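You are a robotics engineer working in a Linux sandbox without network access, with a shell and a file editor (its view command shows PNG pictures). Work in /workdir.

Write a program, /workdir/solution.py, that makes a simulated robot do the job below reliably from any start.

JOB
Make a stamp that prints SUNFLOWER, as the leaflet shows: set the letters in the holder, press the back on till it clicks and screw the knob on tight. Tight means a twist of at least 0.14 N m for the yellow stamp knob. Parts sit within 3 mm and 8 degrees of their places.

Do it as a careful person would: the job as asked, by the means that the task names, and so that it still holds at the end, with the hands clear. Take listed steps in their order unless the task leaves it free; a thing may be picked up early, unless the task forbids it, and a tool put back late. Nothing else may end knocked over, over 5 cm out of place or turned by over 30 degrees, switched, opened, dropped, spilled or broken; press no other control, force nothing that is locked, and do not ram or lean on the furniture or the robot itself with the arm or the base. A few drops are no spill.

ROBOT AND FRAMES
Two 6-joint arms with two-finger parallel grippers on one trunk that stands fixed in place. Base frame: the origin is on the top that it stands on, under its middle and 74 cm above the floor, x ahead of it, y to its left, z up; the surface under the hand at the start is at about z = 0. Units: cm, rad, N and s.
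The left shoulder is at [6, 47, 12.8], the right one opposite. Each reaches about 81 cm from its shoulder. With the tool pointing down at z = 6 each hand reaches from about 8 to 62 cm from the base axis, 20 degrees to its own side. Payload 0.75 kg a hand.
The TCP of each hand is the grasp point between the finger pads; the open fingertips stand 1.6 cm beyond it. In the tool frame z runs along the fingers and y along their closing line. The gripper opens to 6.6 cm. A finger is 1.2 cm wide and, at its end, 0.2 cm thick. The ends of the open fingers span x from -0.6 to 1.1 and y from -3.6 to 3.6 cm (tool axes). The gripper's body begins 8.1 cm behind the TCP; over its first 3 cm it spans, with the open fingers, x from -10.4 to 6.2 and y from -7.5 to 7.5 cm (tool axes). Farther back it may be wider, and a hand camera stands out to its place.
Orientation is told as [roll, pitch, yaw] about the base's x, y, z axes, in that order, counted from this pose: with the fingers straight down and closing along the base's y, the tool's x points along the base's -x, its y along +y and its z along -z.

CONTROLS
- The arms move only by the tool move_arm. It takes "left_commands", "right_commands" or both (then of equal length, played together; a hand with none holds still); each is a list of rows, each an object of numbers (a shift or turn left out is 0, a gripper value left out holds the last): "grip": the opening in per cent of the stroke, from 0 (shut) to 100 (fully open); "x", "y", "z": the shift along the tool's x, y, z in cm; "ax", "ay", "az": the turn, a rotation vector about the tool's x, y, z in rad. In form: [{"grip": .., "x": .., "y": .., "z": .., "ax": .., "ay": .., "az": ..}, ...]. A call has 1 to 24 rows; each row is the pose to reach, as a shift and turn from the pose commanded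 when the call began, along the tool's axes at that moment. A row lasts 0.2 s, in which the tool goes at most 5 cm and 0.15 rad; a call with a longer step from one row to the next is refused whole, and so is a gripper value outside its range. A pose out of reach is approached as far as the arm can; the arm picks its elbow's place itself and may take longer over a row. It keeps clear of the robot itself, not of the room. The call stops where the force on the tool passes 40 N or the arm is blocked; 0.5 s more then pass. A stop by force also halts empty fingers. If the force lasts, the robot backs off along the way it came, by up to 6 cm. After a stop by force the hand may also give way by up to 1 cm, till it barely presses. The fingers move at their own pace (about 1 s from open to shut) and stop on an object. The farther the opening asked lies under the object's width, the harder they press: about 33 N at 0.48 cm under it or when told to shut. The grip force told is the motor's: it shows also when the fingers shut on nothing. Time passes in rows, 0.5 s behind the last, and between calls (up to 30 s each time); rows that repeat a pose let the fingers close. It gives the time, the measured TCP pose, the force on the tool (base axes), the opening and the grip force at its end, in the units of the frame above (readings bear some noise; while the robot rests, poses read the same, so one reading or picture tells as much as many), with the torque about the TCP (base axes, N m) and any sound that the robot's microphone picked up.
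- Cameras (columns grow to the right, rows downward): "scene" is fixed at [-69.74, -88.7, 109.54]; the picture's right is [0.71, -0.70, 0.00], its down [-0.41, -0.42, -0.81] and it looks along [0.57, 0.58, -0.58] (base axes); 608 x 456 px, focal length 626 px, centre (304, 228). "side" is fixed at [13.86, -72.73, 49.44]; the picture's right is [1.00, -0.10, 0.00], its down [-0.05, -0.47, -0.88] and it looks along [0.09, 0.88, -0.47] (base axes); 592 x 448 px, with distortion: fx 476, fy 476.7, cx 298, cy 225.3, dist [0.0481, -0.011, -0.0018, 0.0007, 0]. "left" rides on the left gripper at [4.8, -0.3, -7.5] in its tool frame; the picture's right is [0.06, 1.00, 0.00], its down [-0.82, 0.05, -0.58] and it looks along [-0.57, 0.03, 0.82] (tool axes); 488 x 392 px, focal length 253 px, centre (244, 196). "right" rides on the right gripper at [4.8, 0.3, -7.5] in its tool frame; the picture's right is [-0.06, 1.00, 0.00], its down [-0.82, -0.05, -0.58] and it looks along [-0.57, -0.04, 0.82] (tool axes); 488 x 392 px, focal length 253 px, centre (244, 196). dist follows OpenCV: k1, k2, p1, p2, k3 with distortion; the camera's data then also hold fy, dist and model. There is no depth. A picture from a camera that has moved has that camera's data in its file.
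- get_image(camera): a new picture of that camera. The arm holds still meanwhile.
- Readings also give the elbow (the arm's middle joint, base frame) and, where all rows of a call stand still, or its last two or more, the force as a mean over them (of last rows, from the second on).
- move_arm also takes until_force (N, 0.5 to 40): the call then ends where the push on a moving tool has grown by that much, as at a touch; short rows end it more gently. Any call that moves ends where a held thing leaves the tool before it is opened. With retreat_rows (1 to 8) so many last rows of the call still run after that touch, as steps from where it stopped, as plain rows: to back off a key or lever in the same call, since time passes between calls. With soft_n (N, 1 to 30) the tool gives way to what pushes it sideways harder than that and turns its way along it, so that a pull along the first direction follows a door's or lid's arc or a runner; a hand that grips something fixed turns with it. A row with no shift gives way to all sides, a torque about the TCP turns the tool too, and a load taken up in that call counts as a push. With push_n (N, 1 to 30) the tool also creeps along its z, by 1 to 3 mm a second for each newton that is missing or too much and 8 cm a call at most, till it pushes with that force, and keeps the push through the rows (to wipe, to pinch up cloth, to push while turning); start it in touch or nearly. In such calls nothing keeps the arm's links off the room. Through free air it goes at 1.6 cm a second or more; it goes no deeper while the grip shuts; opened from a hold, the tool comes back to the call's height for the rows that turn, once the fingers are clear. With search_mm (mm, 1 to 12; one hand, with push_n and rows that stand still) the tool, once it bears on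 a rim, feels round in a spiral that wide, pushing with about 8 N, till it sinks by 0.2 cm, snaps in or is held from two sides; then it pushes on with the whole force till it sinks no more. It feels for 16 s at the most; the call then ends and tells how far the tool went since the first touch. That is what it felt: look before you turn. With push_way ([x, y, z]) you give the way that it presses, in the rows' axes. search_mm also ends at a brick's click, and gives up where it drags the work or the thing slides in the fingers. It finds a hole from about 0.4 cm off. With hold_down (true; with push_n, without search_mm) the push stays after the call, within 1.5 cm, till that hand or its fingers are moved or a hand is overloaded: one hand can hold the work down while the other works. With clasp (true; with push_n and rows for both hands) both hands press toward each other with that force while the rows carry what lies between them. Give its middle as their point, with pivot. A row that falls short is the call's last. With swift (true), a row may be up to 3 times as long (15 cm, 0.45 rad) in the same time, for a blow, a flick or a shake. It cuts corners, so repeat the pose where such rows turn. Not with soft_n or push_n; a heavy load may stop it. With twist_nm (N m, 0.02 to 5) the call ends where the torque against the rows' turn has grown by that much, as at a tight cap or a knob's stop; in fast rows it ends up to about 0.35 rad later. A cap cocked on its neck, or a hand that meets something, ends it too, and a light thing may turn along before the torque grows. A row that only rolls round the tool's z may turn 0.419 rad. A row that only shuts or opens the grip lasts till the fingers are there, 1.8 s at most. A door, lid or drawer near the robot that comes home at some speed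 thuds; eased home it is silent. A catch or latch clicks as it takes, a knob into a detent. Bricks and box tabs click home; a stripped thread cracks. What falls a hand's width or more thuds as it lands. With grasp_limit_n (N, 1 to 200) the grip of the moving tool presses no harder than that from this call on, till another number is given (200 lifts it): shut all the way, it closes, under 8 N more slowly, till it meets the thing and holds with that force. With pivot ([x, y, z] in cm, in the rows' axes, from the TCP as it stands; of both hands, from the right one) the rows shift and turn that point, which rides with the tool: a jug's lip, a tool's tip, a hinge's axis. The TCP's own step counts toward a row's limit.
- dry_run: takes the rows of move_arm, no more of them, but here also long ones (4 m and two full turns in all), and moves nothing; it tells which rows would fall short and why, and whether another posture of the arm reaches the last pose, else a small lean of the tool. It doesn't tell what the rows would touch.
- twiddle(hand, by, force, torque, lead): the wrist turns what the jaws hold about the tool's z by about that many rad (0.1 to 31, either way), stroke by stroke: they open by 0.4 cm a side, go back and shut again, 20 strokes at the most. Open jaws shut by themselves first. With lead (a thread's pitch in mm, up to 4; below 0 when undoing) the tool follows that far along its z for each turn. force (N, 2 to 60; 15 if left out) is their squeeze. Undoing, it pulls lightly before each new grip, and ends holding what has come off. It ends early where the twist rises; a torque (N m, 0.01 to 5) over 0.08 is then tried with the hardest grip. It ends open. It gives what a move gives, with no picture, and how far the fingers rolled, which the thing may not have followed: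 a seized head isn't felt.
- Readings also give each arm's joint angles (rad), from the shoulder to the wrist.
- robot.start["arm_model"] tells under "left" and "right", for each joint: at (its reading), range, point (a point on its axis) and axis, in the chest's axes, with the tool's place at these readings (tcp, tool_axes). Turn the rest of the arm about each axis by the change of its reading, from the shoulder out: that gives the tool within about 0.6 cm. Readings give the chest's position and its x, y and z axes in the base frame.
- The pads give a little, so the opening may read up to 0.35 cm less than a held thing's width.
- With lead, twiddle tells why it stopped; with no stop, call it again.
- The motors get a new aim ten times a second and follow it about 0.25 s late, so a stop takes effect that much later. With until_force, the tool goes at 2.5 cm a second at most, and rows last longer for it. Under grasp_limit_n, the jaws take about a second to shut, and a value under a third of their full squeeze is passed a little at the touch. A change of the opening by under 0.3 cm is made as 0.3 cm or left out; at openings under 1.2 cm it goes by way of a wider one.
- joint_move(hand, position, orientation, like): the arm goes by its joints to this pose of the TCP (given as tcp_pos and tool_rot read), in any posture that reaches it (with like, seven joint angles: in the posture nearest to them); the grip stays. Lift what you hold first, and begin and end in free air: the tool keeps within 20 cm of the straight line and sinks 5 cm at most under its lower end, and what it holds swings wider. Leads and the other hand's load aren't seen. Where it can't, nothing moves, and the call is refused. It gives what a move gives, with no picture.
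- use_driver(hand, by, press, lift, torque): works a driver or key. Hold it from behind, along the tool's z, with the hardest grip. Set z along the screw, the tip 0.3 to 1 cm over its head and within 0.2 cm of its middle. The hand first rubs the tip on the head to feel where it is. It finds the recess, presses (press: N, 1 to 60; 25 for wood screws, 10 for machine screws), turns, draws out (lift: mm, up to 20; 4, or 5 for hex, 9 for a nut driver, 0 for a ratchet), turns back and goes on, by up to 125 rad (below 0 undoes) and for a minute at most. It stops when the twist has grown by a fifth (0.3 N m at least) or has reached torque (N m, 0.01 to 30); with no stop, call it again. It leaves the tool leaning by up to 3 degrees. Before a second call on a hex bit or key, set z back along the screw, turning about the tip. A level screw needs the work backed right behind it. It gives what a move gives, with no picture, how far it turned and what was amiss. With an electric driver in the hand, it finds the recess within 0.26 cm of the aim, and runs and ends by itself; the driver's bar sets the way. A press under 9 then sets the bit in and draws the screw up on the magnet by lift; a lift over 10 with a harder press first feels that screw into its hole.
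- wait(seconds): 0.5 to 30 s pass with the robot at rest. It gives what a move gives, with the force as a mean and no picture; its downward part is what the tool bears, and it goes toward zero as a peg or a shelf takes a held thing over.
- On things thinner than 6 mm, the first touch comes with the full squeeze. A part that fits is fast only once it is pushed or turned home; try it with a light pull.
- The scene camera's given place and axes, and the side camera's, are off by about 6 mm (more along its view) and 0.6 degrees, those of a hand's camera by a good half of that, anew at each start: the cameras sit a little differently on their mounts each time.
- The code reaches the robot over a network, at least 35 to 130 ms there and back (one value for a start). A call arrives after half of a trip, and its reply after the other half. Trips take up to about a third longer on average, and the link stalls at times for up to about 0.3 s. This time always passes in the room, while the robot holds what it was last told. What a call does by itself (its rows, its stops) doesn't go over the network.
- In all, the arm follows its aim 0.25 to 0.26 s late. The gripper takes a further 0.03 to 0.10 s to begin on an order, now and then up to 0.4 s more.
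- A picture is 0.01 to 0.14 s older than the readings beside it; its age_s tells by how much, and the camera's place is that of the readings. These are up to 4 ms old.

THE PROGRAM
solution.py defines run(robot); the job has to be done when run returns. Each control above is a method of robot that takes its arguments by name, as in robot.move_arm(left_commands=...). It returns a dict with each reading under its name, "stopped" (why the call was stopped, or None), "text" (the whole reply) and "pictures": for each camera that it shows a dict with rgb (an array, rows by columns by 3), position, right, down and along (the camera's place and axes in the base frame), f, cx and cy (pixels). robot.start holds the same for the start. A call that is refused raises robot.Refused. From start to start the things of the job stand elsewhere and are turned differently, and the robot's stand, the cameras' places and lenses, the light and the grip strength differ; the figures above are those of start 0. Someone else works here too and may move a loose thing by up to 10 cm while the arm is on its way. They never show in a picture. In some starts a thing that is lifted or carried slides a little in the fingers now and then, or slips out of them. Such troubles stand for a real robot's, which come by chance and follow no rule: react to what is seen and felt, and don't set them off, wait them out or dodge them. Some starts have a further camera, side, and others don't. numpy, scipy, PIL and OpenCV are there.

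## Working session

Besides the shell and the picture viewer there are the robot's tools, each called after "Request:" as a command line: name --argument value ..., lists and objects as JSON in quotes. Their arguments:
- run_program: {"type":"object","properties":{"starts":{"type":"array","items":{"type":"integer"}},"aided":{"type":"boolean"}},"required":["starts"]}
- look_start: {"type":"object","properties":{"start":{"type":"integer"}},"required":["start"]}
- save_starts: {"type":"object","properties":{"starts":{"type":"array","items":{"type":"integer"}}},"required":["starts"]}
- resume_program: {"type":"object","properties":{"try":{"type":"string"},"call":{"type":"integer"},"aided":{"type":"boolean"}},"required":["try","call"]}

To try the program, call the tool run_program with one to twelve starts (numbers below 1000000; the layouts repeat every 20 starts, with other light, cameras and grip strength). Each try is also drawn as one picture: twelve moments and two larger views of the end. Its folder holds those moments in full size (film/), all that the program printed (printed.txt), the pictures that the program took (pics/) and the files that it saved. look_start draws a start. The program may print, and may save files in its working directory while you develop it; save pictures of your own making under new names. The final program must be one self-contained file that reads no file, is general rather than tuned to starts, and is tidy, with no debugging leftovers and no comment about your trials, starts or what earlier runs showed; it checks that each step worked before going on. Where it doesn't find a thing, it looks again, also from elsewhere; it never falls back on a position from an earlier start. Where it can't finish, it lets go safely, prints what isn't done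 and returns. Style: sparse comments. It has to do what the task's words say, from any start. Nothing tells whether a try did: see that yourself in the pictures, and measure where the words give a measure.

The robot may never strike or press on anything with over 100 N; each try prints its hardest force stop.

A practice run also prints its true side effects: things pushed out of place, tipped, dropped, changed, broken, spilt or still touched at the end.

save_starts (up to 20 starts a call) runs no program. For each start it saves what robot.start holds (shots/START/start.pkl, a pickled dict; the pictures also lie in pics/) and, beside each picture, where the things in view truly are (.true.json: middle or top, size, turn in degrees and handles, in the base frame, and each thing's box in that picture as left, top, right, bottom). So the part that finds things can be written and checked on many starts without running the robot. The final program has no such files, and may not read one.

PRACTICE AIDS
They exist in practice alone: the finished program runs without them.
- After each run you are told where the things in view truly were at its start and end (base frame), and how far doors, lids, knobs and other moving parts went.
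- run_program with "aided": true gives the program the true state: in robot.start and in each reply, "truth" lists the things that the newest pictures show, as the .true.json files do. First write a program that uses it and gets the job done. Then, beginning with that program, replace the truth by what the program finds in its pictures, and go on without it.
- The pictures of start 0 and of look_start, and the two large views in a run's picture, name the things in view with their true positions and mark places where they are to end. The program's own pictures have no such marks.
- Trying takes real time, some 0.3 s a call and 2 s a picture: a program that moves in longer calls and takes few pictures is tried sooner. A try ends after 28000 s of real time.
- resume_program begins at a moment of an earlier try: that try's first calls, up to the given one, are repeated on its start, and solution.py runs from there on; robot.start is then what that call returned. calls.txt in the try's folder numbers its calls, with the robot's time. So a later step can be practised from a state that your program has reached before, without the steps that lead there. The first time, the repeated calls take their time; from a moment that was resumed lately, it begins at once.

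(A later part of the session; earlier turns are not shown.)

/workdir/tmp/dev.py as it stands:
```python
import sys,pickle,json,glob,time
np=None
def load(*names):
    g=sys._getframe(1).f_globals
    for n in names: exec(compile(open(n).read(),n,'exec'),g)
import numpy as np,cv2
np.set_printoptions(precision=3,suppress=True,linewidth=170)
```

```bash
cd /workdir; cat src/i_job.py
```

```text
# ----------------------------------------------------------------- the job

SLOT_DEPTH = RIM_Z - NECK_LENGTH - SEATED_Z
ROLL_END = 2.8
TIGHT = 0.33
KNOB_HOLD = inv(tool_at(2.9 * EZ, 0))


class Job:
    def __init__(self, robot):
        self.world = World(robot)
        self.tight = False

    # Moving and looking

    def travel(self, arm, T, grip=None):
        for other in self.world.arms:
            if other is not arm:
                self.park(other)
        self.swing(arm, T, grip)

    def swing(self, arm, T, grip=None):
        if not arm.synced:
            arm.sync()
        goal = arm.joints(T)
        path = route(self.world, arm, goal)
        if path is None:
            path = route(self.world, arm, arm.joints(self.world.base @ tool_at((34, 28 * arm.sign, 24), 0)))
            if path is not None:
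                arm.swing(path)
                path = route(self.world, arm, goal)
        if path is None:
            raise Setback('no clear way for the arm')
        arm.swing(path, grip)

    def park(self, arm):
        T = self.world.base @ tool_at((34, 50 * arm.sign, 26), 0)
        if norm(arm.tool()[:3, 3] - T[:3, 3]) > 6:
            self.swing(arm, T)

    def above(self, arm, T):
        """T, raised till the hand and its load are over everything, and drawn in if the arm cannot reach there."""
        T = T if arm.load else approach(T)[0]
        T = raised(T, max(self.world.ceiling() - self.lowest(arm, T), 0))
        inward = unit((arm.stand - T)[:3, 3] * (1, 1, 0))
        drawn = np.array([pose(shift * inward) @ T for shift in np.arange(0, 3, 0.1)])
        return drawn[np.argmax(arm.solve(drawn)[1] > 0)]

    def lowest(self, arm, T):
        points = HAND_POINTS if not arm.load else np.r_[HAND_POINTS, apply(arm.grip, arm.load.shape.vertices)]
        return apply(T, points)[:, 2].min()

    def rise(self, arm):
        T = arm.tool()
        if self.lowest(arm, T) < self.world.ceiling() - 0.2:
            arm.line(*[] if arm.load else approach(T)[:-1], self.above(arm, T))

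    def view(self, points, normals, weights, near, least):
        """Takes the most telling picture of the points, unless it would gain less than least."""
        for gain, arm, T in itertools.islice(viewpoints(self.world, points, normals, weights, near), 1):
            if gain >= least:
                self.travel(arm, T, STROKE)
                self.world.look(arm)
                return True
        return False

    def scan(self, least):
        world = self.world
        return self.view(world.cells, EZ, world.unseen + 1e-6, 34, least)

    def inspect(self, part):
        part.inspections += 1
        points = apply(part.T, [part.shape.middle, (0, 0, part.shape.vertices[:, 2].max())])
        face = part.T[:3, 2 if part.T[2, 2] > -0.85 else part.inspections % 2]
        self.view(points, np.array([EZ, face]), np.array([1.0, 2.0]), 20, 0)

    def find(self, shape, letter=None):
        """The part, seen well enough to go for it. Looks closer, then farther afield, till it is."""
        world = self.world
        for _ in range(30):
            parts = [p for p in world.parts if p.shape is shape and not p.fitted]
            if letter:
                parts = sorted((p for p in parts if p.lead(letter) > -SURE), key=lambda p: -p.lead(letter))
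            for part in parts:
                plain = part.resting and part.T[2, 2] > 0.9
                known = not letter or part.reads(letter) or not plain and part.lead(letter) > SURE
                if known and (plain or part.nearest < 22):
                    return part
            unclear = [p for p in parts if p.inspections < 3]
            hints = sorted((h for h in world.hints if h[1] is shape), key=lambda h: -h[0])
            if unclear:
                self.inspect(unclear[0])
            elif self.scan(8):
                continue
            elif hints:
                point = hints[0][2]
                if all(norm(p.middle() - point) > 2 for p in world.parts):
                    self.view(point[None], EZ, np.ones(1), 20, 0)
                world.hints = [h for h in world.hints if norm(h[2] - point) > 3]
            elif not self.scan(2):
                world.unseen += 0.6
                for part in world.parts:
                    part.inspections = 0
        for part in [p for p in world.parts if p.shape is shape and not p.fitted]:
            world.lose(part)
        raise Setback('it was not found')

    # Picking up and putting down

    def pick(self, arm, part, grasp, letter):
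        world = self.world

        def recheck(planned):
            world.look(arm)
            change = gap(planned, part.T @ grasp.T)
            if part not in world.parts or norm(change[:3]) > 1.5 or norm(change[3:]) > 0.3:
                raise Setback('it is not where it was seen')
            if letter and part.lead(letter) < SURE:
                raise Setback('from close by the peg reads otherwise')
            if self.knob_height(part) is not None:
                raise Setback('it is on the stud already')
            return part.T @ grasp.T

        T = part.T @ grasp.T
        opening = grasp.span + next((more for more in (1.4, 1.0)
                                     if clearance(world, arm, T, grasp.span + more, part) > 0.25), 0.7)
        arm.synced = False
        self.travel(arm, self.above(arm, T), opening)
        T = recheck(T)
        if clearance(world, arm, T, opening, part) < 0.03:
            raise Setback('there is no room for the fingers')
        astray = norm((arm.tool() - self.above(arm, T))[:2, 3]) > 0.25
        arm.line(*[self.above(arm, T)] * int(astray), *approach(raised(T, 0.1)), step=1)
        T = recheck(T)
        if norm((arm.tool() - T)[:3, 3]) > 0.7:
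            world.lose(part)
            raise Setback('the fingers did not get round it')
        arm.settle(T, 0.08, 0.12, 3)
        arm.shut()
        if not grasp.width - 0.45 < arm.width < grasp.span + 0.15:
            arm.open(opening)
            world.lose(part)
            raise Setback('the grip missed it')
        arm.load, arm.grip = part, centred(inv(arm.tool()) @ part.T, part.shape)
        self.rise(arm)
        self.watch(arm)

    def watch(self, arm):
        """Looks at the load and what lies under it."""
        view = self.world.look(arm)
        if arm.width < 0.8:
            raise Setback('it slipped out')
        return view

    def release(self, arm, T, slide=0):
        arm.open(min(arm.width + 0.9, STROKE))
        arm.load.expect(T, slide)
        arm.load = None
        self.rise(arm)
        self.world.look(arm)

    def letting_go(self, arm, T):
        """The tool's pose for putting the load down at T, and the room around the hand there."""
        tool, opening = T @ inv(arm.grip), arm.width + 0.9
        tool = raised(tool, max(MAT_TOP + 0.1 - min(f.heights().min() for f in fingers_at(tool, opening)), 0))
        return tool, clearance(self.world, arm, tool, opening, arm.load)

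    def put_down(self, arm, T):
        self.travel(arm, self.above(arm, T @ inv(arm.grip)))
        self.watch(arm)
        tool, free = self.letting_go(arm, T)
        if room(self.world, arm.load, T) < 0.8 or free < -0.15:
            raise Setback('the place to put it down is not free')
        arm.line(raised(tool, 0.6), step=1.2)
        self.watch(arm)
        arm.line(raised(self.letting_go(arm, T)[0], -0.08), step=0.25, hold=1)
        self.release(arm, T)

    def recover(self):
        """Leaves both hands empty and clear of the table, and looks for what has fallen."""
        world = self.world
        for arm in world.arms:
            part = arm.load
            if part:
                arm.shut()
                if arm.width < 0.8:
                    part.T = arm.tool() @ arm.grip
                    world.lose(part)
                    arm.load, world.fallen = None, part.shape
                    arm.open(1.3)
                elif part.shape is KNOB:
                    world.look(arm)
                    if self.knob_height(part, 2 if arm.grip_seen else 3.5) is not None:
                        self.release(arm, world.holder.T @ pose((STUD_FOOT + 0.5) * EZ), 0.5)
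            self.rise(arm)
            if arm.load:
                self.watch(arm)
                self.put_down(arm, self.nearest_stop(arm))
            elif part:
                self.view(corners((-3, 0, 3), (-3, 0, 3), [3]) + part.middle() * (1, 1, 0), EZ, np.ones(9), 22, 0)

    def nearest_stop(self, arm):
        """A place for the load: a proper one if the hand can get there, else one under the hand pointing down."""
        part, here, hanging = arm.load, arm.tool(), pose(R=DOWN @ arm.grip[:3, :3])
        for ways in (stances(part.shape, part.T), stances(part.shape, hanging), [hanging]):
            stops = np.array(stopovers(self.world, part, ways, here[:2, 3]))
            if not len(stops):
                continue
            tools = stops @ inv(arm.grip)
            cost = strain(arm, tools) + norm(tools[:, :3, 3] - here[:3, 3], axis=1) / 10 + 3 * (stops[:, 2, 2] < 0.9)
            for i in np.argsort(cost)[:np.isfinite(cost).sum()]:
                tool, free = self.letting_go(arm, stops[i])
                if free > 0.08 and tool[2, 3] - tools[i, 2, 3] < 1:
                    return stops[i]
        raise Setback('there is no place to put it down')

    def fetch(self, shape, letter, targets):
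        """Gets the part into a hand that can fit it, by stopovers if need be. Returns the arm and the target."""
        for _ in range(5):
            part = self.find(shape, letter)
            leg = plan(self.world, part, [self.world.holder.T @ T for T in targets])
            if not leg:
                self.inspect(part)
                raise Setback('no way was found to grip and place it')
            arm, grasp, stop, index = leg
            self.pick(arm, part, grasp, letter)
            if stop is None:
                return arm, targets[index]
            self.put_down(arm, stop)
        raise Setback('it cannot be brought within reach')

    # Fitting

    def lower(self, arm, target, height, across):
        """Brings the load to that height over its target (a function of nothing) and squarely above it."""
        def tool():
            return raised(target(), height) @ inv(arm.grip)

        astray = norm((arm.tool() - tool())[:2, 3]) > 0.15
        arm.line(*[raised(tool(), arm.tool()[2, 3] - tool()[2, 3])] * int(astray), tool(), step=0.8)
        self.watch(arm)
        if not arm.grip_seen or abs(self.height(arm, target) - height - 0.3) > 1:
            raise Setback('it has shifted in the fingers')
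        arm.settle(tool(), across, 0.15)

    def height(self, arm, target):
        return (arm.tool() @ arm.grip - target())[2, 3]

    def hover(self, arm, target):
        self.travel(arm, self.above(arm, target() @ inv(arm.grip)))
        view = self.watch(arm)
        if self.world.contrast(view, self.world.holder) < -0.3:
            raise Setback('the holder is not in its place')
        if clearance(self.world, arm, raised(target(), 0.4) @ inv(arm.grip), arm.width + 0.7, arm.load) < 0:
            raise Setback('there is no room for the fingers')

    def feel_in(self, arm, target, rim, depth):
        """Dips the load past the height of a rim, at points on a spiral till it goes in. Returns whether it did."""
        first = self.world.rng.uniform(0, 2 * np.pi)
        for k in range(8):
            radius, angle = 0.05 * np.sqrt(k), first + GOLDEN_ANGLE * k
            T = pose((radius * np.cos(angle), radius * np.sin(angle), rim)) @ target() @ inv(arm.grip)
            arm.line(raised(T, 0.3), step=0.35)
            arm.settle(raised(T, 0.3), 0.05, 0.2)
            arm.line(raised(T, -depth), step=0.25, hold=1)
            if self.height(arm, target) < rim - depth / 2:
                return True
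        return False

    def target(self, place):
        return lambda: self.world.holder.T @ place

    def rests_at(self, part, place):
        miss = gap(self.world.holder.T @ place, part.T)
        return part in self.world.parts and norm(miss[:2]) < 0.3 and abs(miss[2]) < 0.3 and norm(miss[3:]) < 8 * DEG

    def unset_slots(self):
        taken = [p.T[1, 3] for p in self.world.parts if p.fitted]
        return [slot for slot, y in enumerate(SLOT_Y) if all(abs(y - other) > 0.5 for other in taken)]

    def set_letter(self, slot):
        letter = WORD[slot]
        places = [flat(0, SLOT_Y[slot], SEATED_Z, yaw) for yaw in (0, np.pi)[:1 + (letter in HALF_TURN_ALIKE)]]
        arm, place = self.fetch(PEG, letter, places)
        peg = arm.load
        if not peg.reads(letter):
            raise Setback('it is not sure which way round the peg is')
        self.insert_peg(arm, self.target(place))
        if not (self.rests_at(peg, place) and peg.reads(letter)):
            raise Setback('it is not down in its slot')
        peg.expect(self.world.holder.T @ place)
        peg.fitted = True

    def insert_peg(self, arm, target):
        self.hover(arm, target)
        self.lower(arm, target, PEG_LENGTH + 0.3, 0.15)
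        for _ in range(3):
            self.lower(arm, target, SLOT_DEPTH + 1.2, 0.08)
            if self.feel_in(arm, target, SLOT_DEPTH, 0.55):
                arm.line(raised(target(), 0.3) @ inv(arm.grip), step=0.3)
                return self.release(arm, target(), 0.25)
        raise Setback('it does not go in')

    def press_back(self):
        world = self.world
        arm, place = self.fetch(BACK, None, [flat(0, 0, POST_Z, yaw) for yaw in (0, np.pi)])
        target, arm.clicked = self.target(place), False
        self.hover(arm, target)
        if self.unset_slots():
            raise Setback('a letter has left its slot')
        try:
            for _ in range(3):
                self.lower(arm, target, PIN_Z - POST_Z + 0.35, 0.1)
                if self.feel_in(arm, target, PIN_Z - POST_Z, 0.9):
                    self.press(arm)
                if arm.clicked:
                    return
            raise Setback('it does not click home')
        finally:
            if arm.clicked:
                world.holder.shape = STAMP
                world.parts = [p for p in world.parts if not p.fitted and p is not arm.load]
                self.release(arm, target())

    def press(self, arm):
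        for force in (8, 14, 19, 23, 27, 30, 32):
            if not arm.clicked:
                arm.bear(force)
        arm.bear(10)
        arm.bear(0)

    def knob_height(self, part, most=1.2):
        """How far a knob on the stud still stands above the back; None for anything else."""
        D = inv(self.world.holder.T) @ part.T
        height = D[2, 3] - STUD_FOOT
        on_stud = norm(D[:2, 3]) < 0.45 and D[2, 2] > 0.97 and -0.5 < height < most
        return np.clip(height, 0, 0.75) if on_stud and part.shape is KNOB and part in self.world.parts else None

    def wound_back(self, arm, hold):
        """The knob's place on the back at which the wrist has its whole stroke before it."""
        tool = self.world.holder.T @ pose(STUD_FOOT * EZ) @ inv(hold)
        return flat(0, 0, STUD_FOOT, arm.solve(tool[None])[0][0, 5] + ROLL_END)

    def start_knob(self):
        arm, _ = self.fetch(KNOB, None, [flat(0, 0, STUD_FOOT, yaw) for yaw in TWELFTHS])
        knob, target = arm.load, self.target(self.wound_back(arm, arm.grip))
        self.hover(arm, target)
        self.lower(arm, target, STUD_TOP - BACK_THICKNESS + 0.35, 0.04)
        for height in np.arange(0.75, 0.1, -0.15):
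            arm.line(raised(target(), height) @ inv(arm.grip), hold=1)
            if self.height(arm, target) > height + 0.15:
                break
        try:
            self.stroke(arm)
        finally:
            self.release(arm, raised(target(), 0.55), 0.2)
        return knob

    def screw_knob(self):
        world = self.world
        knob = self.find(KNOB)
        if self.knob_height(knob) is None:
            knob = self.start_knob()
        arm = min(world.arms, key=lambda a: norm(a.tool()[:3, 3] - knob.middle()))
        target = self.target(self.wound_back(arm, KNOB_HOLD))

        def tool():
            height = self.knob_height(knob)
            if height is None:
                raise Setback('it is not on the stud')
            knob.expect(raised(target(), height), 0.15)
            return knob.T @ inv(KNOB_HOLD)

        self.travel(arm, self.above(arm, tool()), KNOB_WIDTH + 1.2)
        world.look(arm)
        arm.line(self.above(arm, tool()), tool(), step=0.8)
        stiff = False
        for _ in range(14):
            world.look(arm)
            arm.settle(tool(), 0.08, 0.2)
            try:
                if stiff and self.tighten(arm):
                    break
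                stiff = self.stroke(arm)
            finally:
                arm.open(KNOB_WIDTH + 1.2)
            arm.settle(raised(arm.tool(), (tool() - arm.tool())[2, 3]), 0.3, 0.3, 2)
            arm.roll(-ROLL_END - arm.q[5])
        else:
            raise Setback('it does not get tight')
        self.rise(arm)
        world.look(arm)
        height = self.knob_height(knob)
        if height is None or height > 0.35:
            raise Setback('it has not come down on the back')
        self.tight = True

    def stroke(self, arm):
        """Turns the knob with a light grip. Returns whether it became stiff."""
        arm.shut(15)
        return bool(arm.roll(ROLL_END - arm.q[5], 0.08, 0.25, twist_nm=0.09))

    def tighten(self, arm):
        arm.shut()
        for _ in range(40):
            arm.roll(0.015 if arm.wrench()[5] > 0.1 else 0.04)
            if arm.wrench()[5] > TIGHT:
                return True
        return False

    # The whole job

    def open_steps(self):
        """What can be done next, by what is lacking till it is."""
        if self.world.holder.shape is STAMP:
            return {} if self.tight else {'the knob is not tight': self.screw_knob}
        letters = {f'the letter {WORD[slot]} is not set': functools.partial(self.set_letter, slot)
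                   for slot in self.unset_slots()}
        return letters or {'the back is not on': self.press_back}

    def make(self):
        failures = Counter()
        while steps := self.open_steps():
            lack = min(steps, key=lambda step: failures[step] // 3)
            if failures[lack] >= 12:
                print('Not done:', ', '.join(steps) + '; the steps after that were left out.')
                return
            try:
                self.recover()
                steps[lack]()
            except (Setback, ValueError) as why:
                print(f'Setback while {lack}: {why}')
                failures[lack] += 1

    def withdraw(self):
        for _ in range(4):
            with contextlib.suppress(Setback, ValueError):
                self.recover()
                for arm in self.world.arms:
                    self.park(arm)
                return
        print('Not done: the hands could not be drawn back.')


def run(robot):
    job = Job(robot)
    try:
        job.make()
    finally:
        job.withdraw()
```

```bash
cd /workdir; cat tmp/lg.py; python tmp/lg.py 034_start425 1 3 116 117 119 120 123 148
```

```text
from dev import *
load(*sorted(glob.glob('/workdir/src/[a-i]_*.py')))
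SHAPES={'peg':PEG,'back':BACK,'knob':KNOB,'holder':HOLDER,'stamp':STAMP,'board':BOARD}
def entries(run):
    L=pickle.load(open(glob.glob(f'/workdir/runs/{run}*/log.pkl')[0],'rb'))
    return L
def picture(e):
    p=e['pic']; return dict(p,rgb=cv2.imdecode(p['rgb'],1)) if p['rgb'].ndim<3 else p
def mkview(e):
    v=View(picture(e)); v.T=e['T']; v.fingers=fingers_at(inv(e['mount']),e['w']); return v
def things(e): return [Thing(SHAPES[n],T) for n,T in e['things']]
def overlay(v,sc,show,S=2,gam=.75):
    im=cv2.resize((255*(v.rgb[...,::-1]/255)**gam).clip(0,255).astype(np.uint8),None,fx=S,fy=S,interpolation=cv2.INTER_CUBIC)
    for t in show:
        ed=visible_edges(v,t,sc,3. if t.shape.radius<8 else 5.)
        if not len(ed.points): continue
        m=find_marks(v,t,ed,2); r=misfit(v,t,m)[0]; uv=v.project(apply(t.T,ed.points))[0]
        for p,w,x in zip(uv,m.weight,r): cv2.circle(im,tuple(((p+.5)*S*8-4).astype(int)),9,(0,255,0) if w>.1 and abs(x)<1 else (0,0,255) if w>.1 else (255,0,255),-1,cv2.LINE_AA,3)
    return im
def grid(ims,cols,out='/workdir/tmp/a.png'):
    while len(ims)%cols: ims.append(ims[0]*0)
    cv2.imwrite(out,np.vstack([np.hstack(ims[i:i+cols]) for i in range(0,len(ims),cols)]))
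if __name__=='__main__':
    L=entries(sys.argv[1]); S=float(sys.argv[2]); ims=[]
    for a in sys.argv[4:]:
        e=L[int(a.rstrip('r'))]; v=mkview(e); sc=things(e)
        im=overlay(v,sc,[] if a[-1]=='r' else sc[1:],S)[:int(300*S)][::-1,::-1].copy(); cv2.putText(im,a,(5,15),0,.5,(0,0,255),1)
        for t,l in zip(sc[2:],e['labels']):
            uv,d=v.project(t.middle())
            if d>1 and v.inside(uv) and a[-1]!='r': cv2.putText(im,l,(int((488-uv[0])*S)+12,int((300-uv[1])*S)),0,.5,(0,255,255),1)
        ims.append(im)
    grid(ims,int(sys.argv[3]))
```

```bash
cd /workdir; cat src/g_world.py src/f_find.py
```

```text
# --------------------------------------------------------------- the world

NEAR = 26


def centred(grip, shape):
    """The pose in the tool's frame nearest to grip at which both pads lie flat on the shape."""
    closing = grip[1, :3]
    k = abs(closing).argmax()
    normal = unit(closing * (1, 1, 0)) if shape is KNOB and k < 2 else np.sign(closing[k]) * np.eye(3)[k]
    grip = pose(EZ) @ spin(np.cross(grip[:3, :3] @ normal, EY)) @ pose(-EZ) @ grip
    return pose(-apply(grip, BACK_THICKNESS / 2 * EZ if shape is BACK else shape.middle) * EY) @ grip


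def outdoes(view, rival, part):
    """Whether the picture shows a part clearly better at its rival's pose."""
    old, new = rate(view, part.shape, np.array([part.T, rival.T]))
    overturned = part.shape is BACK and rival.T[2, 2] < 0.85
    return new > old + 2.5 and rival.share > part.share + (0.25 if overturned else -0.05)


def other_stances(view, part):
    """The stances in which to fit a part afresh that has fallen over, or that shows its rubber for a label."""
    if part.T[2, 2] < 0.9:
        return {PEG: (np.pi / 2, None)[:2 - part.resting], KNOB: (*KNOB_STANCES, None), BACK: ()}[part.shape]
    label = view.project(apply(part.T, corners((-0.3, 0.3), (-0.3, 0.3), [PEG_LENGTH])))[0]
    red, green, _ = sample(view.colour, label).mean(0)
    return (np.pi,) if part.shape is PEG and not part.fitted and red - green > 0.22 else ()


class World:
    """What the hand cameras have shown of the table."""

    def __init__(self, robot):
        self.robot, self.rng = robot, np.random.default_rng(0)
        self.base = inv(find_board(robot.start['pictures']))
        self.arms = [Arm(robot, side, self.base) for side in ('left', 'right')]
        self.board, self.holder = Thing(BOARD, np.eye(4)), Thing(HOLDER, HOLDER_HOME)
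        self.leaflet = Thing(LEAFLET, np.eye(4))
        self.parts, self.hints, self.fallen = [], [], None
        self.cells = corners(np.arange(-33, 22, 3), np.arange(-48, 49, 3), [2])
        self.unseen = 1.0 * (abs(self.cells[:, :2] - (-4.5, 0)) < (19, 38)).all(1)
        for arm in self.arms:
            self.look(arm, robot.start['pictures'][arm.side])

    def things(self):
        return [self.board, self.holder] + self.parts

    def others(self, part):
        """What the part may rest on."""
        return [t for t in self.things() if t is not part and (t.shape is not part.shape or t.shape is PEG)
                and all(t is not arm.load for arm in self.arms)]

    def furniture(self, arm):
        shift = pose(arm.errors[6:])
        return [self.leaflet, Thing(TRUNK, shift @ self.base), Thing(SHOULDER, shift @ arm.stand)]

    def ceiling(self):
        """The height above which a hand and its load pass over everything, also a fallen part not seen since."""
        standing = [t for t in self.things() if all(t is not arm.load for arm in self.arms)]
        return max(t.heights().max() for t in standing) + (4 if self.fallen else 1.3)

    def lose(self, part):
        """Forgets a part, and marks the table around it for another search."""
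        self.parts.remove(part)
        self.unseen += 3 * np.exp(-0.5 * (norm((self.cells - part.middle())[:, :2], axis=1) / 7) ** 2)

    def look(self, arm, picture=None):
        view = View(picture or self.robot.get_image(camera=arm.side)['pictures'][arm.side])
        view.fingers = fingers_at(inv(arm.mount), arm.width)
        if self.locate(arm, view):
            for part in list(self.parts):
                if part is not arm.load and (stances := other_stances(view, part)):
                    self.reconsider(view, part, stances)
            self.discover(view)
            for part in self.parts:
                if part.shape is PEG and not part.fitted:
                    read_peg(view, part, self.things())
                    if part is not arm.load:
                        orient_peg(part)
            uv, depth = view.project(self.cells)
            clear = view.cast(uv, self.things())[0] > depth - 1
            self.unseen *= 1 - sight(arm, view.T[None], self.cells, EZ, 34)[0] * np.where(clear, 0.95, 0.5)
        return view

    def locate(self, arm, view):
        """Fits the camera, then each known part, then all together. Returns whether the picture made sense."""
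        expected, J, covariance = arm.expected_camera()
        camera = (view, expected, np.linalg.inv(covariance))
        fixed = [(view, t, self.things()) for t in (self.board, self.holder)]
        vague = np.trace(covariance[:3, :3])
        for widen in (1, 4, 16):
            view.T = expected
            if vague > 0.3 or widen > 1:
                view.T = search_pose(view, self.board, covariance * widen, self.rng)
            self.carry(arm, view)
            reaches = (8, 5, 3, 2) if vague * widen > 0.1 else (4, 2.5)
            share, count = align([(view, expected, camera[2] / widen)], fixed, reaches)[1][0]
            if share > 0.35 or count < 40 * share:
                break
        else:
            view.T = expected
            self.carry(arm, view)
            return False
        self.carry(arm, view)
        holder = self.holder.T
        movers = [camera, (self.holder, HOLDER_HOME, sigmas((0.05, 0.05, 0.01), (0.1, 0.4, 0.3)))]
        movers += filter(None, [self.track(view, part) for part in list(self.parts) if part is not arm.load])
        seen = [self.board] + [thing for thing, _, _ in movers[1:]]
        H, shares = align(movers, [(view, thing, self.things()) for thing in seen], (2, 1.5))
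        doubts = np.linalg.inv(H)
        for i, (part, _, _) in enumerate(movers[2:], 2):
            part.doubt = doubts[6 * i:6 * i + 6, 6 * i:6 * i + 6]
            self.land(view, part)
        if shares[1, 1] < 25:
            self.holder.T = holder
        arm.learn(view.T, expected, J, covariance, shares[0, 1] > 60)
        if arm.load:
            self.track_load(arm, view)
        return True

    def land(self, view, part):
        """Slides a part in a free pose along the line of sight, out of what bears it or down onto it."""
        if not part.resting:
            points, ray = apply(part.T, part.shape.vertices), unit(part.middle() - view.T[:3, 3])
            apart = min(part.distance(t) for t in self.others(part))
            drop = min((points[:, 2] - ground(points)).min(), apart - np.clip(apart, -0.15, 0))
            part.T = pose(ray * np.clip(drop / max(-ray[2], 0.5), -0.5, 0.5)) @ part.T

    def carry(self, arm, view):
        if arm.load:
            arm.load.T = view.T @ inv(arm.mount) @ arm.grip

    def refit(self, view, part, doubt, astray):
        """Fits a part near its pose or, failing that, farther astray. Returns the share found and the prior used."""
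        def shake(poses, scale):
            return poses @ nudges(self.rng.multivariate_normal(np.zeros(6), astray * scale ** 2, len(poses)))

        start, results = part.T, []
        for prior in (doubt, doubt + astray):
            if results:
                part.T = hunt(view, part.shape, shake(np.tile(start, (1500, 1, 1)), 1), shake, (0.4, 0.2, 0.1))
            mover = (part, part.T, np.linalg.inv(prior))
            share, count = align([mover], [(view, part, self.things())], (3, 2, 1.5))[1][0]
            results.append((share * min(count / 8, 1) - 0.1 * len(results), part.T, mover))
            if results[-1][0] > 0.7:
                break
        share, part.T, mover = max(results, key=lambda result: result[0])
        return share, mover

    def track(self, view, part):
        part.share = 0
        uv, depth = view.project(part.middle())
        if not view.inside(uv, -part.shape.radius * view.f / max(depth, 1)):
            return None
        expected = len(visible_edges(view, part, self.things(), 3.0).points)
        if expected < 14:
            return None
        before = part.T
        drift = part.drift(0.02 if part.fitted else 0.1)
        share, mover = self.refit(view, part, part.doubt + drift, 16 * drift + 4 * part.doubt)
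        distance = norm(part.middle() - view.T[:3, 3])
        if not part.fitted and (self.contrast(view, part) < -0.5
                                or part.shape is BACK and self.stud_shows(view, part.T) < 0):
            share = 0
        part.share = share
        if share > 0.5 and (distance < 17 and expected >= 50 or self.pinned(view, part)):
            part.nearest = min(part.nearest, distance)
            return mover
        part.T = before
        if expected >= 25 and (share < 0.2 and self.contrast(view, part) < -0.4 if part.fitted else share < 0.4):
            self.lose(part)
        return None

    def pinned(self, view, part):
        """Whether the picture by itself tells where the part is."""
        edges = visible_edges(view, part, self.things(), 3.0)
        marks = find_marks(view, part, edges, 1.5)
        residual, _, J = misfit(view, part, marks)
        loose = part.drift(2) + part.doubt
        doubt = np.linalg.inv(J.T * trust(residual, marks, 1.5) @ J / PIXEL_SIGMA ** 2 + np.linalg.inv(loose))
        return np.trace(doubt[:3, :3]) < 0.3 ** 2

    def track_load(self, arm, view):
        part = arm.load
        arm.grip = centred(arm.grip, part.shape)
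        self.carry(arm, view)
        A = adjoint(inv(arm.grip) @ pose(EZ))
        doubt, astray = (A @ np.linalg.inv(sigmas((shift, 0.02, shift), (0.5, angle, 0.5))) @ A.T
                         for shift, angle in ((0.12, 2), (0.5, 15)))
        share, _ = self.refit(view, part, doubt, astray)
        arm.grip_seen = share > 0.45
        if arm.grip_seen:
            arm.grip = arm.mount @ inv(view.T) @ part.T
        self.carry(arm, view)

    def chart(self, view):
        """Per pixel: the stuff that it should show, and whether an unknown part may show there."""
        u, v = np.meshgrid(*(np.arange(1, n, 3) for n in view.size))
        _, which, stuff, _ = view.cast(np.c_[u.ravel(), v.ravel()], self.things() + [self.leaflet])
        stuff, free = (cv2.resize(np.uint8(a).reshape(u.shape), view.size.tolist(), interpolation=cv2.INTER_NEAREST)
                       for a in (stuff, (which == 0) | (which == 1) & (stuff != ANY)))
        for back in (part for part in self.parts if part.shape is BACK):
            uv, depth = view.project(apply(back.T, 1.7 * EZ))
            cv2.circle(stuff, uv.astype(int).tolist(), int(0.6 * view.f / max(depth, 5)), YELLOW, -1)
        return stuff, morph(free & (stuff != YELLOW), cv2.MORPH_ERODE, 3)

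    def discover(self, view):
        known, tries = list(self.parts), Counter()
        for uv, shape, anchor, stances in seeds(view, *self.chart(view), self.rng):
            around = uv + 1.5 * corners((-1, 0, 1), (-1, 0, 1), [0])[:, :2]
            twins = [part for part in self.parts if part.shape is shape and shape is not PEG]
            if ((view.cast(around, [part for part in self.parts if part not in known])[1] >= 0).any()
                    or any(arm.load in twins for arm in self.arms)
                    or shape is BACK and (tries[anchor] >= 2 or self.holder.shape is STAMP)):
                continue
            tries[anchor] += 1
            part = self.identify(view, shape, uv, anchor, stances)
            if part and all(outdoes(view, part, twin) for twin in twins):
                self.parts = [p for p in self.parts if p not in twins] + [part]
                if self.fallen is shape:
                    self.fallen = None

    def reconsider(self, view, part, stances):
        """Fits a peg or knob afresh, as one that was taken end for end is followed almost as well."""
        middle = 2.4 * EZ if part.shape is KNOB else PEG.middle
        uv, depth = view.project(apply(part.T, middle))
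        if view.inside(uv) and 1 < depth < NEAR:
            self.parts.remove(part)
            rival = self.identify(view, part.shape, uv, (middle, (0.5, 0.5, 1)), stances)
            other = rival and (rival.T[:3, 2] @ part.T[:3, 2] < 0.9 or norm(rival.middle() - part.middle()) > 0.5)
            self.parts.append(rival if other and outdoes(view, rival, part) else part)

    def identify(self, view, shape, uv, anchor, stances):
        """The part that explains a seed, if one does. Likelier stances are favoured."""
        others = self.others(Thing(shape, None))
        heights, found = relief(others), []
        for rank, stance in enumerate(stances):
            T = guess_pose(view, shape, uv, anchor, stance, heights, self.rng)
            if T is None or norm(self.cells[:, :2] - T[:2, 3], axis=1).min() > 3:
                continue
            part = Thing(shape, T, stance is not None and shape is not BACK)
            if shape is PEG and part.distance(self.holder) < 0.1:
                part.resting = False
            prior = (part, T, np.linalg.inv(part.drift(0.5)))
            H, [(share, count)] = align([prior], [(view, part, self.things())], (3, 2, 1.5))
            part.doubt, part.nearest, part.share = np.linalg.inv(H), norm(part.middle() - view.T[:3, 3]), share
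            score = rate(view, shape, part.T[None])[0] + count / 25
            self.land(view, part)
            apart = min(part.distance(t) for t in others)
            fits = (share > (0.76 if stance is None else 0.65) and count >= (30 if shape is BACK else 14)
                    and score > 13 and apart > -0.3
                    and (self.contrast(view, part) > -0.35 if part.resting
                         else apart < 0.5 and self.plausible(view, part)))
            found.append((fits, score + 10 * share - 2.5 * min(rank, 2), part))
            if fits and share > 0.8 and part.resting:
                break
        fits, merit, part = max(found, key=lambda entry: entry[:2], default=(False, 0, None))
        if not fits and merit > 10 and all(norm(part.middle() - p) > 3 for _, _, p in self.hints):
            self.hints.append((merit, shape, part.middle()))
        return part if fits else None

    def plausible(self, view, part):
        """A part in a free pose has to be seen well, lie above the ground and stand out by its colours."""
        points = apply(part.T, part.shape.vertices)
        if part.shape is BACK:
            sure = self.orient_back(view, part) > 0
        else:
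            sure = part.nearest < NEAR and view.inside(view.project(points)[0]).all()
        return sure and (points[:, 2] > ground(points) - 0.3).all() and self.contrast(view, part, 0.5) > 0.1

    def orient_back(self, view, part):
        """Turns the back over if its stud or, failing that, its tilt speaks for it. Returns how sure that is."""
        flip = pose(BACK_THICKNESS * EZ, turn(np.pi * EY))
        own, other = (self.stud_shows(view, T) for T in (part.T, part.T @ flip))
        if other > max(own, 0) or own == other == 0 and part.T[2, 2] < -0.85:
            part.T, part.doubt, own, other = part.T @ flip, adjoint(flip) @ part.doubt @ adjoint(flip).T, other, own
        return own or -other or part.T[2, 2] - 0.85

    def stud_shows(self, view, T):
        """1 if the stud of a back at T shows, -1 if it should and does not, 0 if it is out of sight."""
< truncated lines 284-298 >
...hich, stuff, _ = view.cast(uv, [part] + others + view.hand())
        _, thing, behind, _ = view.cast(uv, others)
        suits, rows = view.suit(uv), np.nonzero((which == 0) & view.inside(uv))[0]
        rival = np.where((thing == 0) & (behind == WOOD), on_wood, suits[np.arange(len(uv)), behind])
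        return (suits[rows, stuff[rows]] - rival[rows]).sum() / max(len(rows), 50)


def sight(arm, cameras, points, normals, near):
    """How well the arm's camera, at each of its poses, would show each point; near is the distance wanted."""
    lens = arm.lens
    rays = points - cameras[:, None, :3, 3]
    c = rays @ cameras[:, :3, :3]
    uv = (c[..., :2] / np.maximum(c[..., 2:], 0.1) * lens.f + lens.centre).clip(-9, 999)
    facing = -(unit(rays) * normals).sum(2)
    return sample(arm.window, uv) * ramp(norm(rays, axis=2), near + 4, near - 6) * ramp(facing, 0.2, 0.7)


# ---------------------------------------------------------- finding things

def find_board(pictures):
    """The board's pose in the base frame: the rectangle that holds most mat and least table."""
    x, y = np.meshgrid(np.arange(-20, 90, 0.5), np.arange(-80, 80, 0.5))
    votes = np.zeros(x.shape, np.float32)
    for name, picture in pictures.items():
        view = View(picture)
        uv, depth = view.project(np.dstack([x, y, np.full_like(x, MAT_TOP)]))
        vote = sample(view.suits[..., MAT] - view.suits[..., WOOD], uv) * (view.inside(uv) & (depth > 1))
        votes += vote * (0.3 if name in ('left', 'right') else 1)
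    best = (-np.inf, None)
    for yaw in np.arange(-20, 21, 2) * DEG:
        M = cv2.getRotationMatrix2D((110, 160), yaw / DEG, 1)
        score = cv2.blur(cv2.warpAffine(votes, M, votes.shape[::-1]), [int(2 * s) + 1 for s in BOARD_SIZE])
        _, top, _, at = cv2.minMaxLoc(score)
        u, v = cv2.invertAffineTransform(M) @ (*at, 1)
        best = max(best, (top * (1 - 0.3 * abs(yaw)), (u / 2 - 20, v / 2 - 80, 0, yaw)))
    return flat(*best[1])


def draw_glyph(strokes):
    image = np.zeros((200, 200), np.uint8)
    cv2.polylines(image, [np.int32(np.array(s) * [40, -40] + 100) for s in strokes], False, 255, 16)
    return cv2.resize(image, (50, 50), interpolation=cv2.INTER_AREA) / 255


INK = np.array([draw_glyph(strokes) for strokes in GLYPHS.values()])
# Each printed face: its middle, right and up in the peg's frame, and half the letter's height.
PRINTS = (((0, 0, PEG_LENGTH), -EY, EX, 0.325),
          ((-PEG_WIDTH / 2, 0, 3.3), -EY, EZ, 0.41), ((PEG_WIDTH / 2, 0, 3.3), EY, EZ, 0.41))


def read_peg(view, peg, scene):
    """Weighs each letter and quarter turn by the label and the side print."""
    spots = corners(np.linspace(-1.75, 1.75, 15), np.linspace(-1.6, 1.6, 13), [0])[:, :2]
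    things = [peg] + [t for t in scene if t is not peg] + view.hand()
    for quarter, (middle, right, up, size) in itertools.product(range(4), PRINTS):
        face = peg.T @ spin(quarter * np.pi / 2 * EZ) @ pose(middle, np.c_[right, up, np.cross(right, up)])
        eye = apply(inv(face), view.T[:3, 3])
        pixels = (view.f / norm(eye)) ** 2 * eye[2] / norm(eye)
        if eye[2] < 0.3 * norm(eye) or pixels < 25:
            continue
        inner = spots[abs(spots[:, 0]) * size < 0.6]
        uv, depth = view.project(apply(face, np.c_[inner * size, 0 * inner[:, 0]]))
        seen, which, _, _ = view.cast(uv, things)
        clear = view.inside(uv) & (which == 0) & (abs(seen - depth) < 0.1)
        if clear.mean() < 0.7:
            continue
        rays = view.rays(uv[clear, None] + 1.1 * corners((-1, 0, 1), (-1, 0, 1), [0])[:, :2]) @ face[:3, :3]
        at = (eye - rays * eye[2] / rays[..., 2:])[..., :2] / size
        column, row = np.clip(at * [10, -10] + 25, 0, 49).astype(int).transpose(2, 0, 1)
        drawn = np.log(1 - 0.93 * INK[:, row, column].mean(2)) / GAMMA
        trend = np.linalg.qr(np.c_[inner[clear], np.ones(clear.sum())])[0]
        shade = sample(view.colour, uv[clear]).mean(1)
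        shade, drawn = shade - trend @ (trend.T @ shade), drawn - drawn @ trend @ trend.T
        depth = np.clip(drawn @ shade / (drawn ** 2).sum(1), 0.6, 1.6)
        left = ((shade - depth[:, None] * drawn) ** 2).mean(1)
        peg.ink[:, quarter] += min(pixels / 10, 12) * np.log(((shade ** 2).mean() + 0.002) / (left + 0.002))


def orient_peg(peg):
    """Turns the peg's frame to the quarter that its print suits best."""
    letter, quarter = np.unravel_index((peg.ink + (1, 0, 0, 0)).argmax(), peg.ink.shape)
    quarter %= 2 if list(GLYPHS)[letter] in HALF_TURN_ALIKE else 4
    R = spin(quarter * np.pi / 2 * EZ)
    peg.T, peg.ink, peg.doubt = peg.T @ R, np.roll(peg.ink, -quarter, 1), adjoint(R).T @ peg.doubt @ adjoint(R)


SIDES = unit(np.array([(np.cos(GOLDEN_ANGLE * i), np.sin(GOLDEN_ANGLE * i), z / np.sqrt(1 - z * z))
                       for i, z in enumerate(np.linspace(-0.993, 0.993, 140))]))


@functools.cache
def probes(shape):
    """For each side that the shape may be seen from: points on its edges and faces, with weights."""
    thing, rng, rows = Thing(shape, np.eye(4)), np.random.default_rng(0), []
    view = View({'rgb': np.zeros((4, 4, 3)), 'position': 0 * EZ, 'right': EX, 'down': EY, 'along': EZ,
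                 'f': 700, 'cx': 200, 'cy': 200})
    view.size = np.array([400, 400])
    for side in SIDES:
        right = unit(np.cross(side, EZ))
        view.T = pose(shape.middle + 40 * side, np.c_[right, np.cross(-side, right), -side])
        edges = visible_edges(view, thing, [], 2.0)
        chosen = np.linspace(0, len(edges.points) - 1, 40).astype(int)
        uv = rng.uniform(-1, 1, (1500, 2)) * shape.radius * 18 + 200
        depth, which, stuff, _ = view.cast(uv, [thing])
        count = np.bincount(stuff[which == 0], minlength=ANY + 1) * (np.arange(ANY + 1) != ANY)
        chance = np.cumsum(((which == 0) / np.sqrt(np.maximum(count, 1))[stuff])[np.argsort(stuff)])
        faces = np.argsort(stuff)[np.searchsorted(chance, (np.arange(20) + 0.5) / 20 * chance[-1])]
        rows.append((np.r_[edges.points[chosen], view.T[:3, 3] + view.rays(uv[faces]) * depth[faces, None]],
                     edges.across[chosen] @ view.T[:3, :2].T, stuff[faces], len(edges.points)))
    points, across, stuff, length = map(np.array, zip(*rows))
    return points, across, stuff, np.sqrt(length / length.max())


@functools.lru_cache(1)
def contours(view):
    """Per pixel: the structure tensor of the colours, and whether the fingers leave it free."""
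    gx, gy = (cv2.Sobel(view.colour, cv2.CV_32F, *d) / 8 for d in ((1, 0), (0, 1)))
    tensor = cv2.GaussianBlur(np.dstack([(gx * gx).mean(2), (gx * gy).mean(2), (gy * gy).mean(2)]), (0, 0), 0.9)
    free = np.zeros(tensor.shape[:2], np.float32)
    free[2:-2, 2:-2] = 1
    for finger in view.hand():
        for vertices, _ in finger.shape.solids:
            uv = view.project(apply(finger.T, vertices))[0]
            cv2.fillConvexPoly(free, cv2.convexHull(np.int32(uv.clip(-9999, 9999))), 0)
    return np.dstack([tensor, cv2.erode(free, np.ones((3, 3)))])


def rate(view, shape, poses):
    """How well the picture shows the shape at each of the poses."""
    points, across, stuff, weight = probes(shape)
    D = inv(view.T) @ poses
    R = D[:, :3, :3]
    side = ((-np.einsum('nji,nj->ni', R, D[:, :3, 3]) - shape.middle) @ SIDES.T).argmax(1)
    c = points[side] @ R.transpose(0, 2, 1) + D[:, None, :3, 3]
    rays = c[..., :2] / np.maximum(c[..., 2:], 0.1)
    uv = (rays * view.f + view.centre).clip(-9, 999)
    xx, xy, yy, free = sample(contours(view), uv).transpose(2, 0, 1)
    n = unit((across[side] @ R.transpose(0, 2, 1))[..., :2])
    over = (xx[:, :40] * n[..., 0] ** 2 + 2 * xy[:, :40] * n[..., 0] * n[..., 1] + yy[:, :40] * n[..., 1] ** 2).clip(0)
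    strength = (np.sqrt(over) - np.sqrt(((xx + yy)[:, :40] - over).clip(0))).clip(0)
    suit = np.take_along_axis(view.suit(uv[:, 40:]), stuff[side][..., None], 2)[..., 0]
    return (np.c_[strength / (strength + 0.025) - 0.25, suit - 0.65] * free).sum(1) * weight[side]


def hunt(view, shape, poses, shake, rounds):
    """The best pose that comes of rating the given ones and shaking the best of them."""
    for scale in rounds:
        best = poses[np.argsort(-rate(view, shape, poses))[:25]]
        poses = np.r_[best, shake(np.repeat(best, 24, 0), scale)]
    return poses[rate(view, shape, poses).argmax()]


def on_relief(points):
    return (points[..., :2] + (40, 55)) * 10


def relief(things):
    """A map of the heights of the things' tops."""
    heights = np.zeros((1100, 700), np.float32)
    for v in sorted((apply(t.T, v) for t in things for v, _ in t.shape.solids), key=lambda v: v[:, 2].max()):
        cv2.fillConvexPoly(heights, cv2.convexHull(np.int32(on_relief(v).round())), v[:, 2].max())
    return heights


def placed(poses, points):
    """One point for each of the poses, or the same for all, taken to the board's frame."""
    return (poses[:, :3, :3] @ points[..., None])[..., 0] + poses[:, :3, 3]


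def let_down(shape, poses, heights):
    """The poses sunk onto the relief. A back is pitched so that it is borne on both sides of its middle."""
    def free():
        points = SKINS[shape] @ poses[:, :3, :3].transpose(0, 2, 1) + poses[:, None, :3, 3]
        return points[..., 2] - sample(heights, on_relief(points))

    if shape is BACK:
        middles, under = placed(poses, shape.middle), free()[:, :-1].reshape(len(poses), len(RIBS), -1).min(2)
        a, b = corners(np.nonzero(RIBS < 0)[0], np.nonzero(RIBS > 0)[0], [0])[:, :2].astype(int).T
        slopes = (under[:, a] - under[:, b]) / (RIBS[b] - RIBS[a])
        slope = slopes[np.arange(len(poses)), (under[:, a] + slopes * RIBS[a]).argmin(1)]
        poses = turns(unit(np.cross(poses[:, :3, 1], EZ)) * np.arctan(slope)[:, None]) @ poses
        poses[:, :3, 3] += middles - placed(poses, shape.middle)
    poses[:, 2, 3] -= free().min(1)
    return poses


def guess_pose(view, shape, uv, anchor, stance, heights, rng):
    """Hunts for the shape with the anchor (a middle and a spread) at the pixel, in a stance or in any (None)."""
    loose = stance is None or shape is BACK
    n, seats = 4000 if loose else 1200, SEATS[shape] if stance == 0 and not loose else np.zeros((0, 3))

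    def lowest(poses):
        return (poses[:, 2, :3] @ shape.vertices.T).min(1) + poses[:, 2, 3]

    def supported(poses):
        if loose:
            return let_down(shape, poses, heights)
        return poses[stands(placed(poses, shape.middle), lowest(poses), seats)]

    def shake(poses, scale):
        angles = rng.normal(size=(len(poses), 3)) * scale * 0.3
        moved = poses @ turns(angles / shape.levers) if stance is None else turns(angles * EZ / shape.radius) @ poses
        moved[:, :3, 3] += (placed(poses, shape.middle) - placed(moved, shape.middle)
                            + rng.normal(size=angles.shape) * (0.15, 0.15, 0) * scale)
        return supported(moved)

    poses = turns(rng.uniform(0, 2 * np.pi, (n, 1)) * EZ)
    if stance is not None:
        poses = poses @ spin(stance * EY)
    elif shape is BACK:
        poses = poses @ turns(rng.normal(size=(n, 1)) * rng.choice([0.2, 1.5], (n, 1)) * EY)
    else:
        rolls = rng.normal(size=(n, 1)) * rng.choice([0.03, 0.4], (n, 1))
        poses = poses @ turns(rng.uniform(0, 2.3, (n, 1)) * EY) @ turns(rolls * EZ)
    poses[:, 2, 3] = rng.choice([MAT_TOP, RIM_Z] if loose else sorted({0, MAT_TOP, *seats[:, 2]}), n) - lowest(poses)
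    anchors = anchor[0] + rng.uniform(-1, 1, (n, 3)) * anchor[1]
    for _ in range(1 + loose):
        held = placed(poses, anchors)
        poses[:, :3, 3] += view.at_height(uv, held[:, 2:]) - held
        poses = supported(poses)
    rounds = (1.5, 1, 1, 0.6, 0.6, 0.35) if loose else (1, 0.6, 0.35)
    return hunt(view, shape, poses, shake, rounds) if len(poses) else None


def blobs(view, mask, height, least, most):
    """Middles of the mask's patches whose area, seen at that height, lies between least and most."""
    _, _, stats, middles = cv2.connectedComponentsWithStats(np.uint8(mask & (contours(view)[..., 3] > 0)))
    far = view.project(view.at_height(middles[1:], height))[1]
    area = stats[1:, cv2.CC_STAT_AREA] * (far / view.f) ** 2
    return middles[1:][(area > least) & (area < most) & (stats[1:, cv2.CC_STAT_AREA] > 2)]


def seeds(view, expected, free, rng):
    """Pixels at which a part may show, each with the shape, an anchor on it and its stances.

    expected is the stuff that each pixel should show; free tells where no known part does.
    """
    red, green, blue = view.colour.transpose(2, 0, 1)
    brown = view.suits[..., BROWN] > 0.8
    white = morph((abs(red - blue) < 0.19) & (abs(red - green) < 0.11) & (green > 4.6), cv2.MORPH_CLOSE, 3)
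    labels, depth = view.project(SEATS[PEG] + PEG_LENGTH * EZ)
    whiteness = sample(cv2.blur(np.float32(white & free), (11, 11)), labels) * view.inside(labels) * (depth > 1)
    for uv in labels[whiteness > 0.65]:
        yield uv, PEG, ((0, 0, PEG_LENGTH), (0.1, 0.1, 0)), (0,)
    for least in (5.1, 0):
        for uv in blobs(view, morph(white & free & (green > least), cv2.MORPH_OPEN, 3), 5, 0.7, 5.5):
            yield uv, PEG, ((0, 0, PEG_LENGTH), (0.3, 0.3, 0)), (0, np.pi / 2, None)
    for uv in blobs(view, (green - blue > 0.75) & free, 3.5, 2, 20):
        yield uv, KNOB, ((0, 0, 2.6), (0.6, 0.6, 0.6)), (*KNOB_STANCES, None)
    amid_brown = cv2.blur(np.float32(brown & (free | (expected == WHITE) | (expected == BROWN))), (25, 25))
    for uv in sorted(blobs(view, view.brass, 3, 0.08, 1.5), key=lambda uv: -sample(amid_brown, uv)):
        at = int(uv[1]), int(uv[0])
        if amid_brown[at] > 0.25 and (free[at] or expected[at] in (WHITE, BROWN)):
            yield uv, BACK, ((0, 0, 1.7), (0.15, 0.15, 0.25)), (0, None, np.pi / 2)
    rows, columns = np.nonzero(morph(brown & free & (expected != BROWN), cv2.MORPH_ERODE, 7))
    for i in rng.permutation(len(rows))[:25]:
        uv = np.array([columns[i], rows[i]], float)
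        yield uv, BACK, ((0, 0, 0.7), (1.1, 9.5, 0.4)), (0, None, np.pi / 2, ON_ITS_STUD)
    redness = red - green
    rubber = (redness > 0.2) & (redness > cv2.blur(redness, (13, 13)) + 0.11)
    for uv in blobs(view, rubber & free & ~morph(expected == BROWN, cv2.MORPH_DILATE, 5), 1.5, 0.04, 2):
        yield uv, PEG, ((0, 0, 0.1), (0.5, 0.5, 0.1)), (np.pi / 2, 0, np.pi, None)
    wood = (view.suits[..., WOOD] > 0.7) & ~brown & (green - blue < 0.75) & np.isin(expected, (MAT, DARK))
    for uv in blobs(view, morph(wood & free, cv2.MORPH_OPEN, 5), 3, 1.2, 12):
        yield uv, PEG, ((0, 0, 2.5), (0.5, 0.5, 1.3)), (np.pi / 2, 0, None)
    ink = cv2.medianBlur(np.uint8(green * 40), 15) / 40 > np.maximum(green + 0.3, 4.9)
    bare = free & morph(expected == WOOD, cv2.MORPH_ERODE, 7)
    for uv in blobs(view, morph(ink & bare, cv2.MORPH_CLOSE, 5), 1.5, 0.15, 0.9):
        yield uv, PEG, ((-0.4, 0, 3.5), (0.4, 0.75, 0.5)), (np.pi / 2, 0)
```

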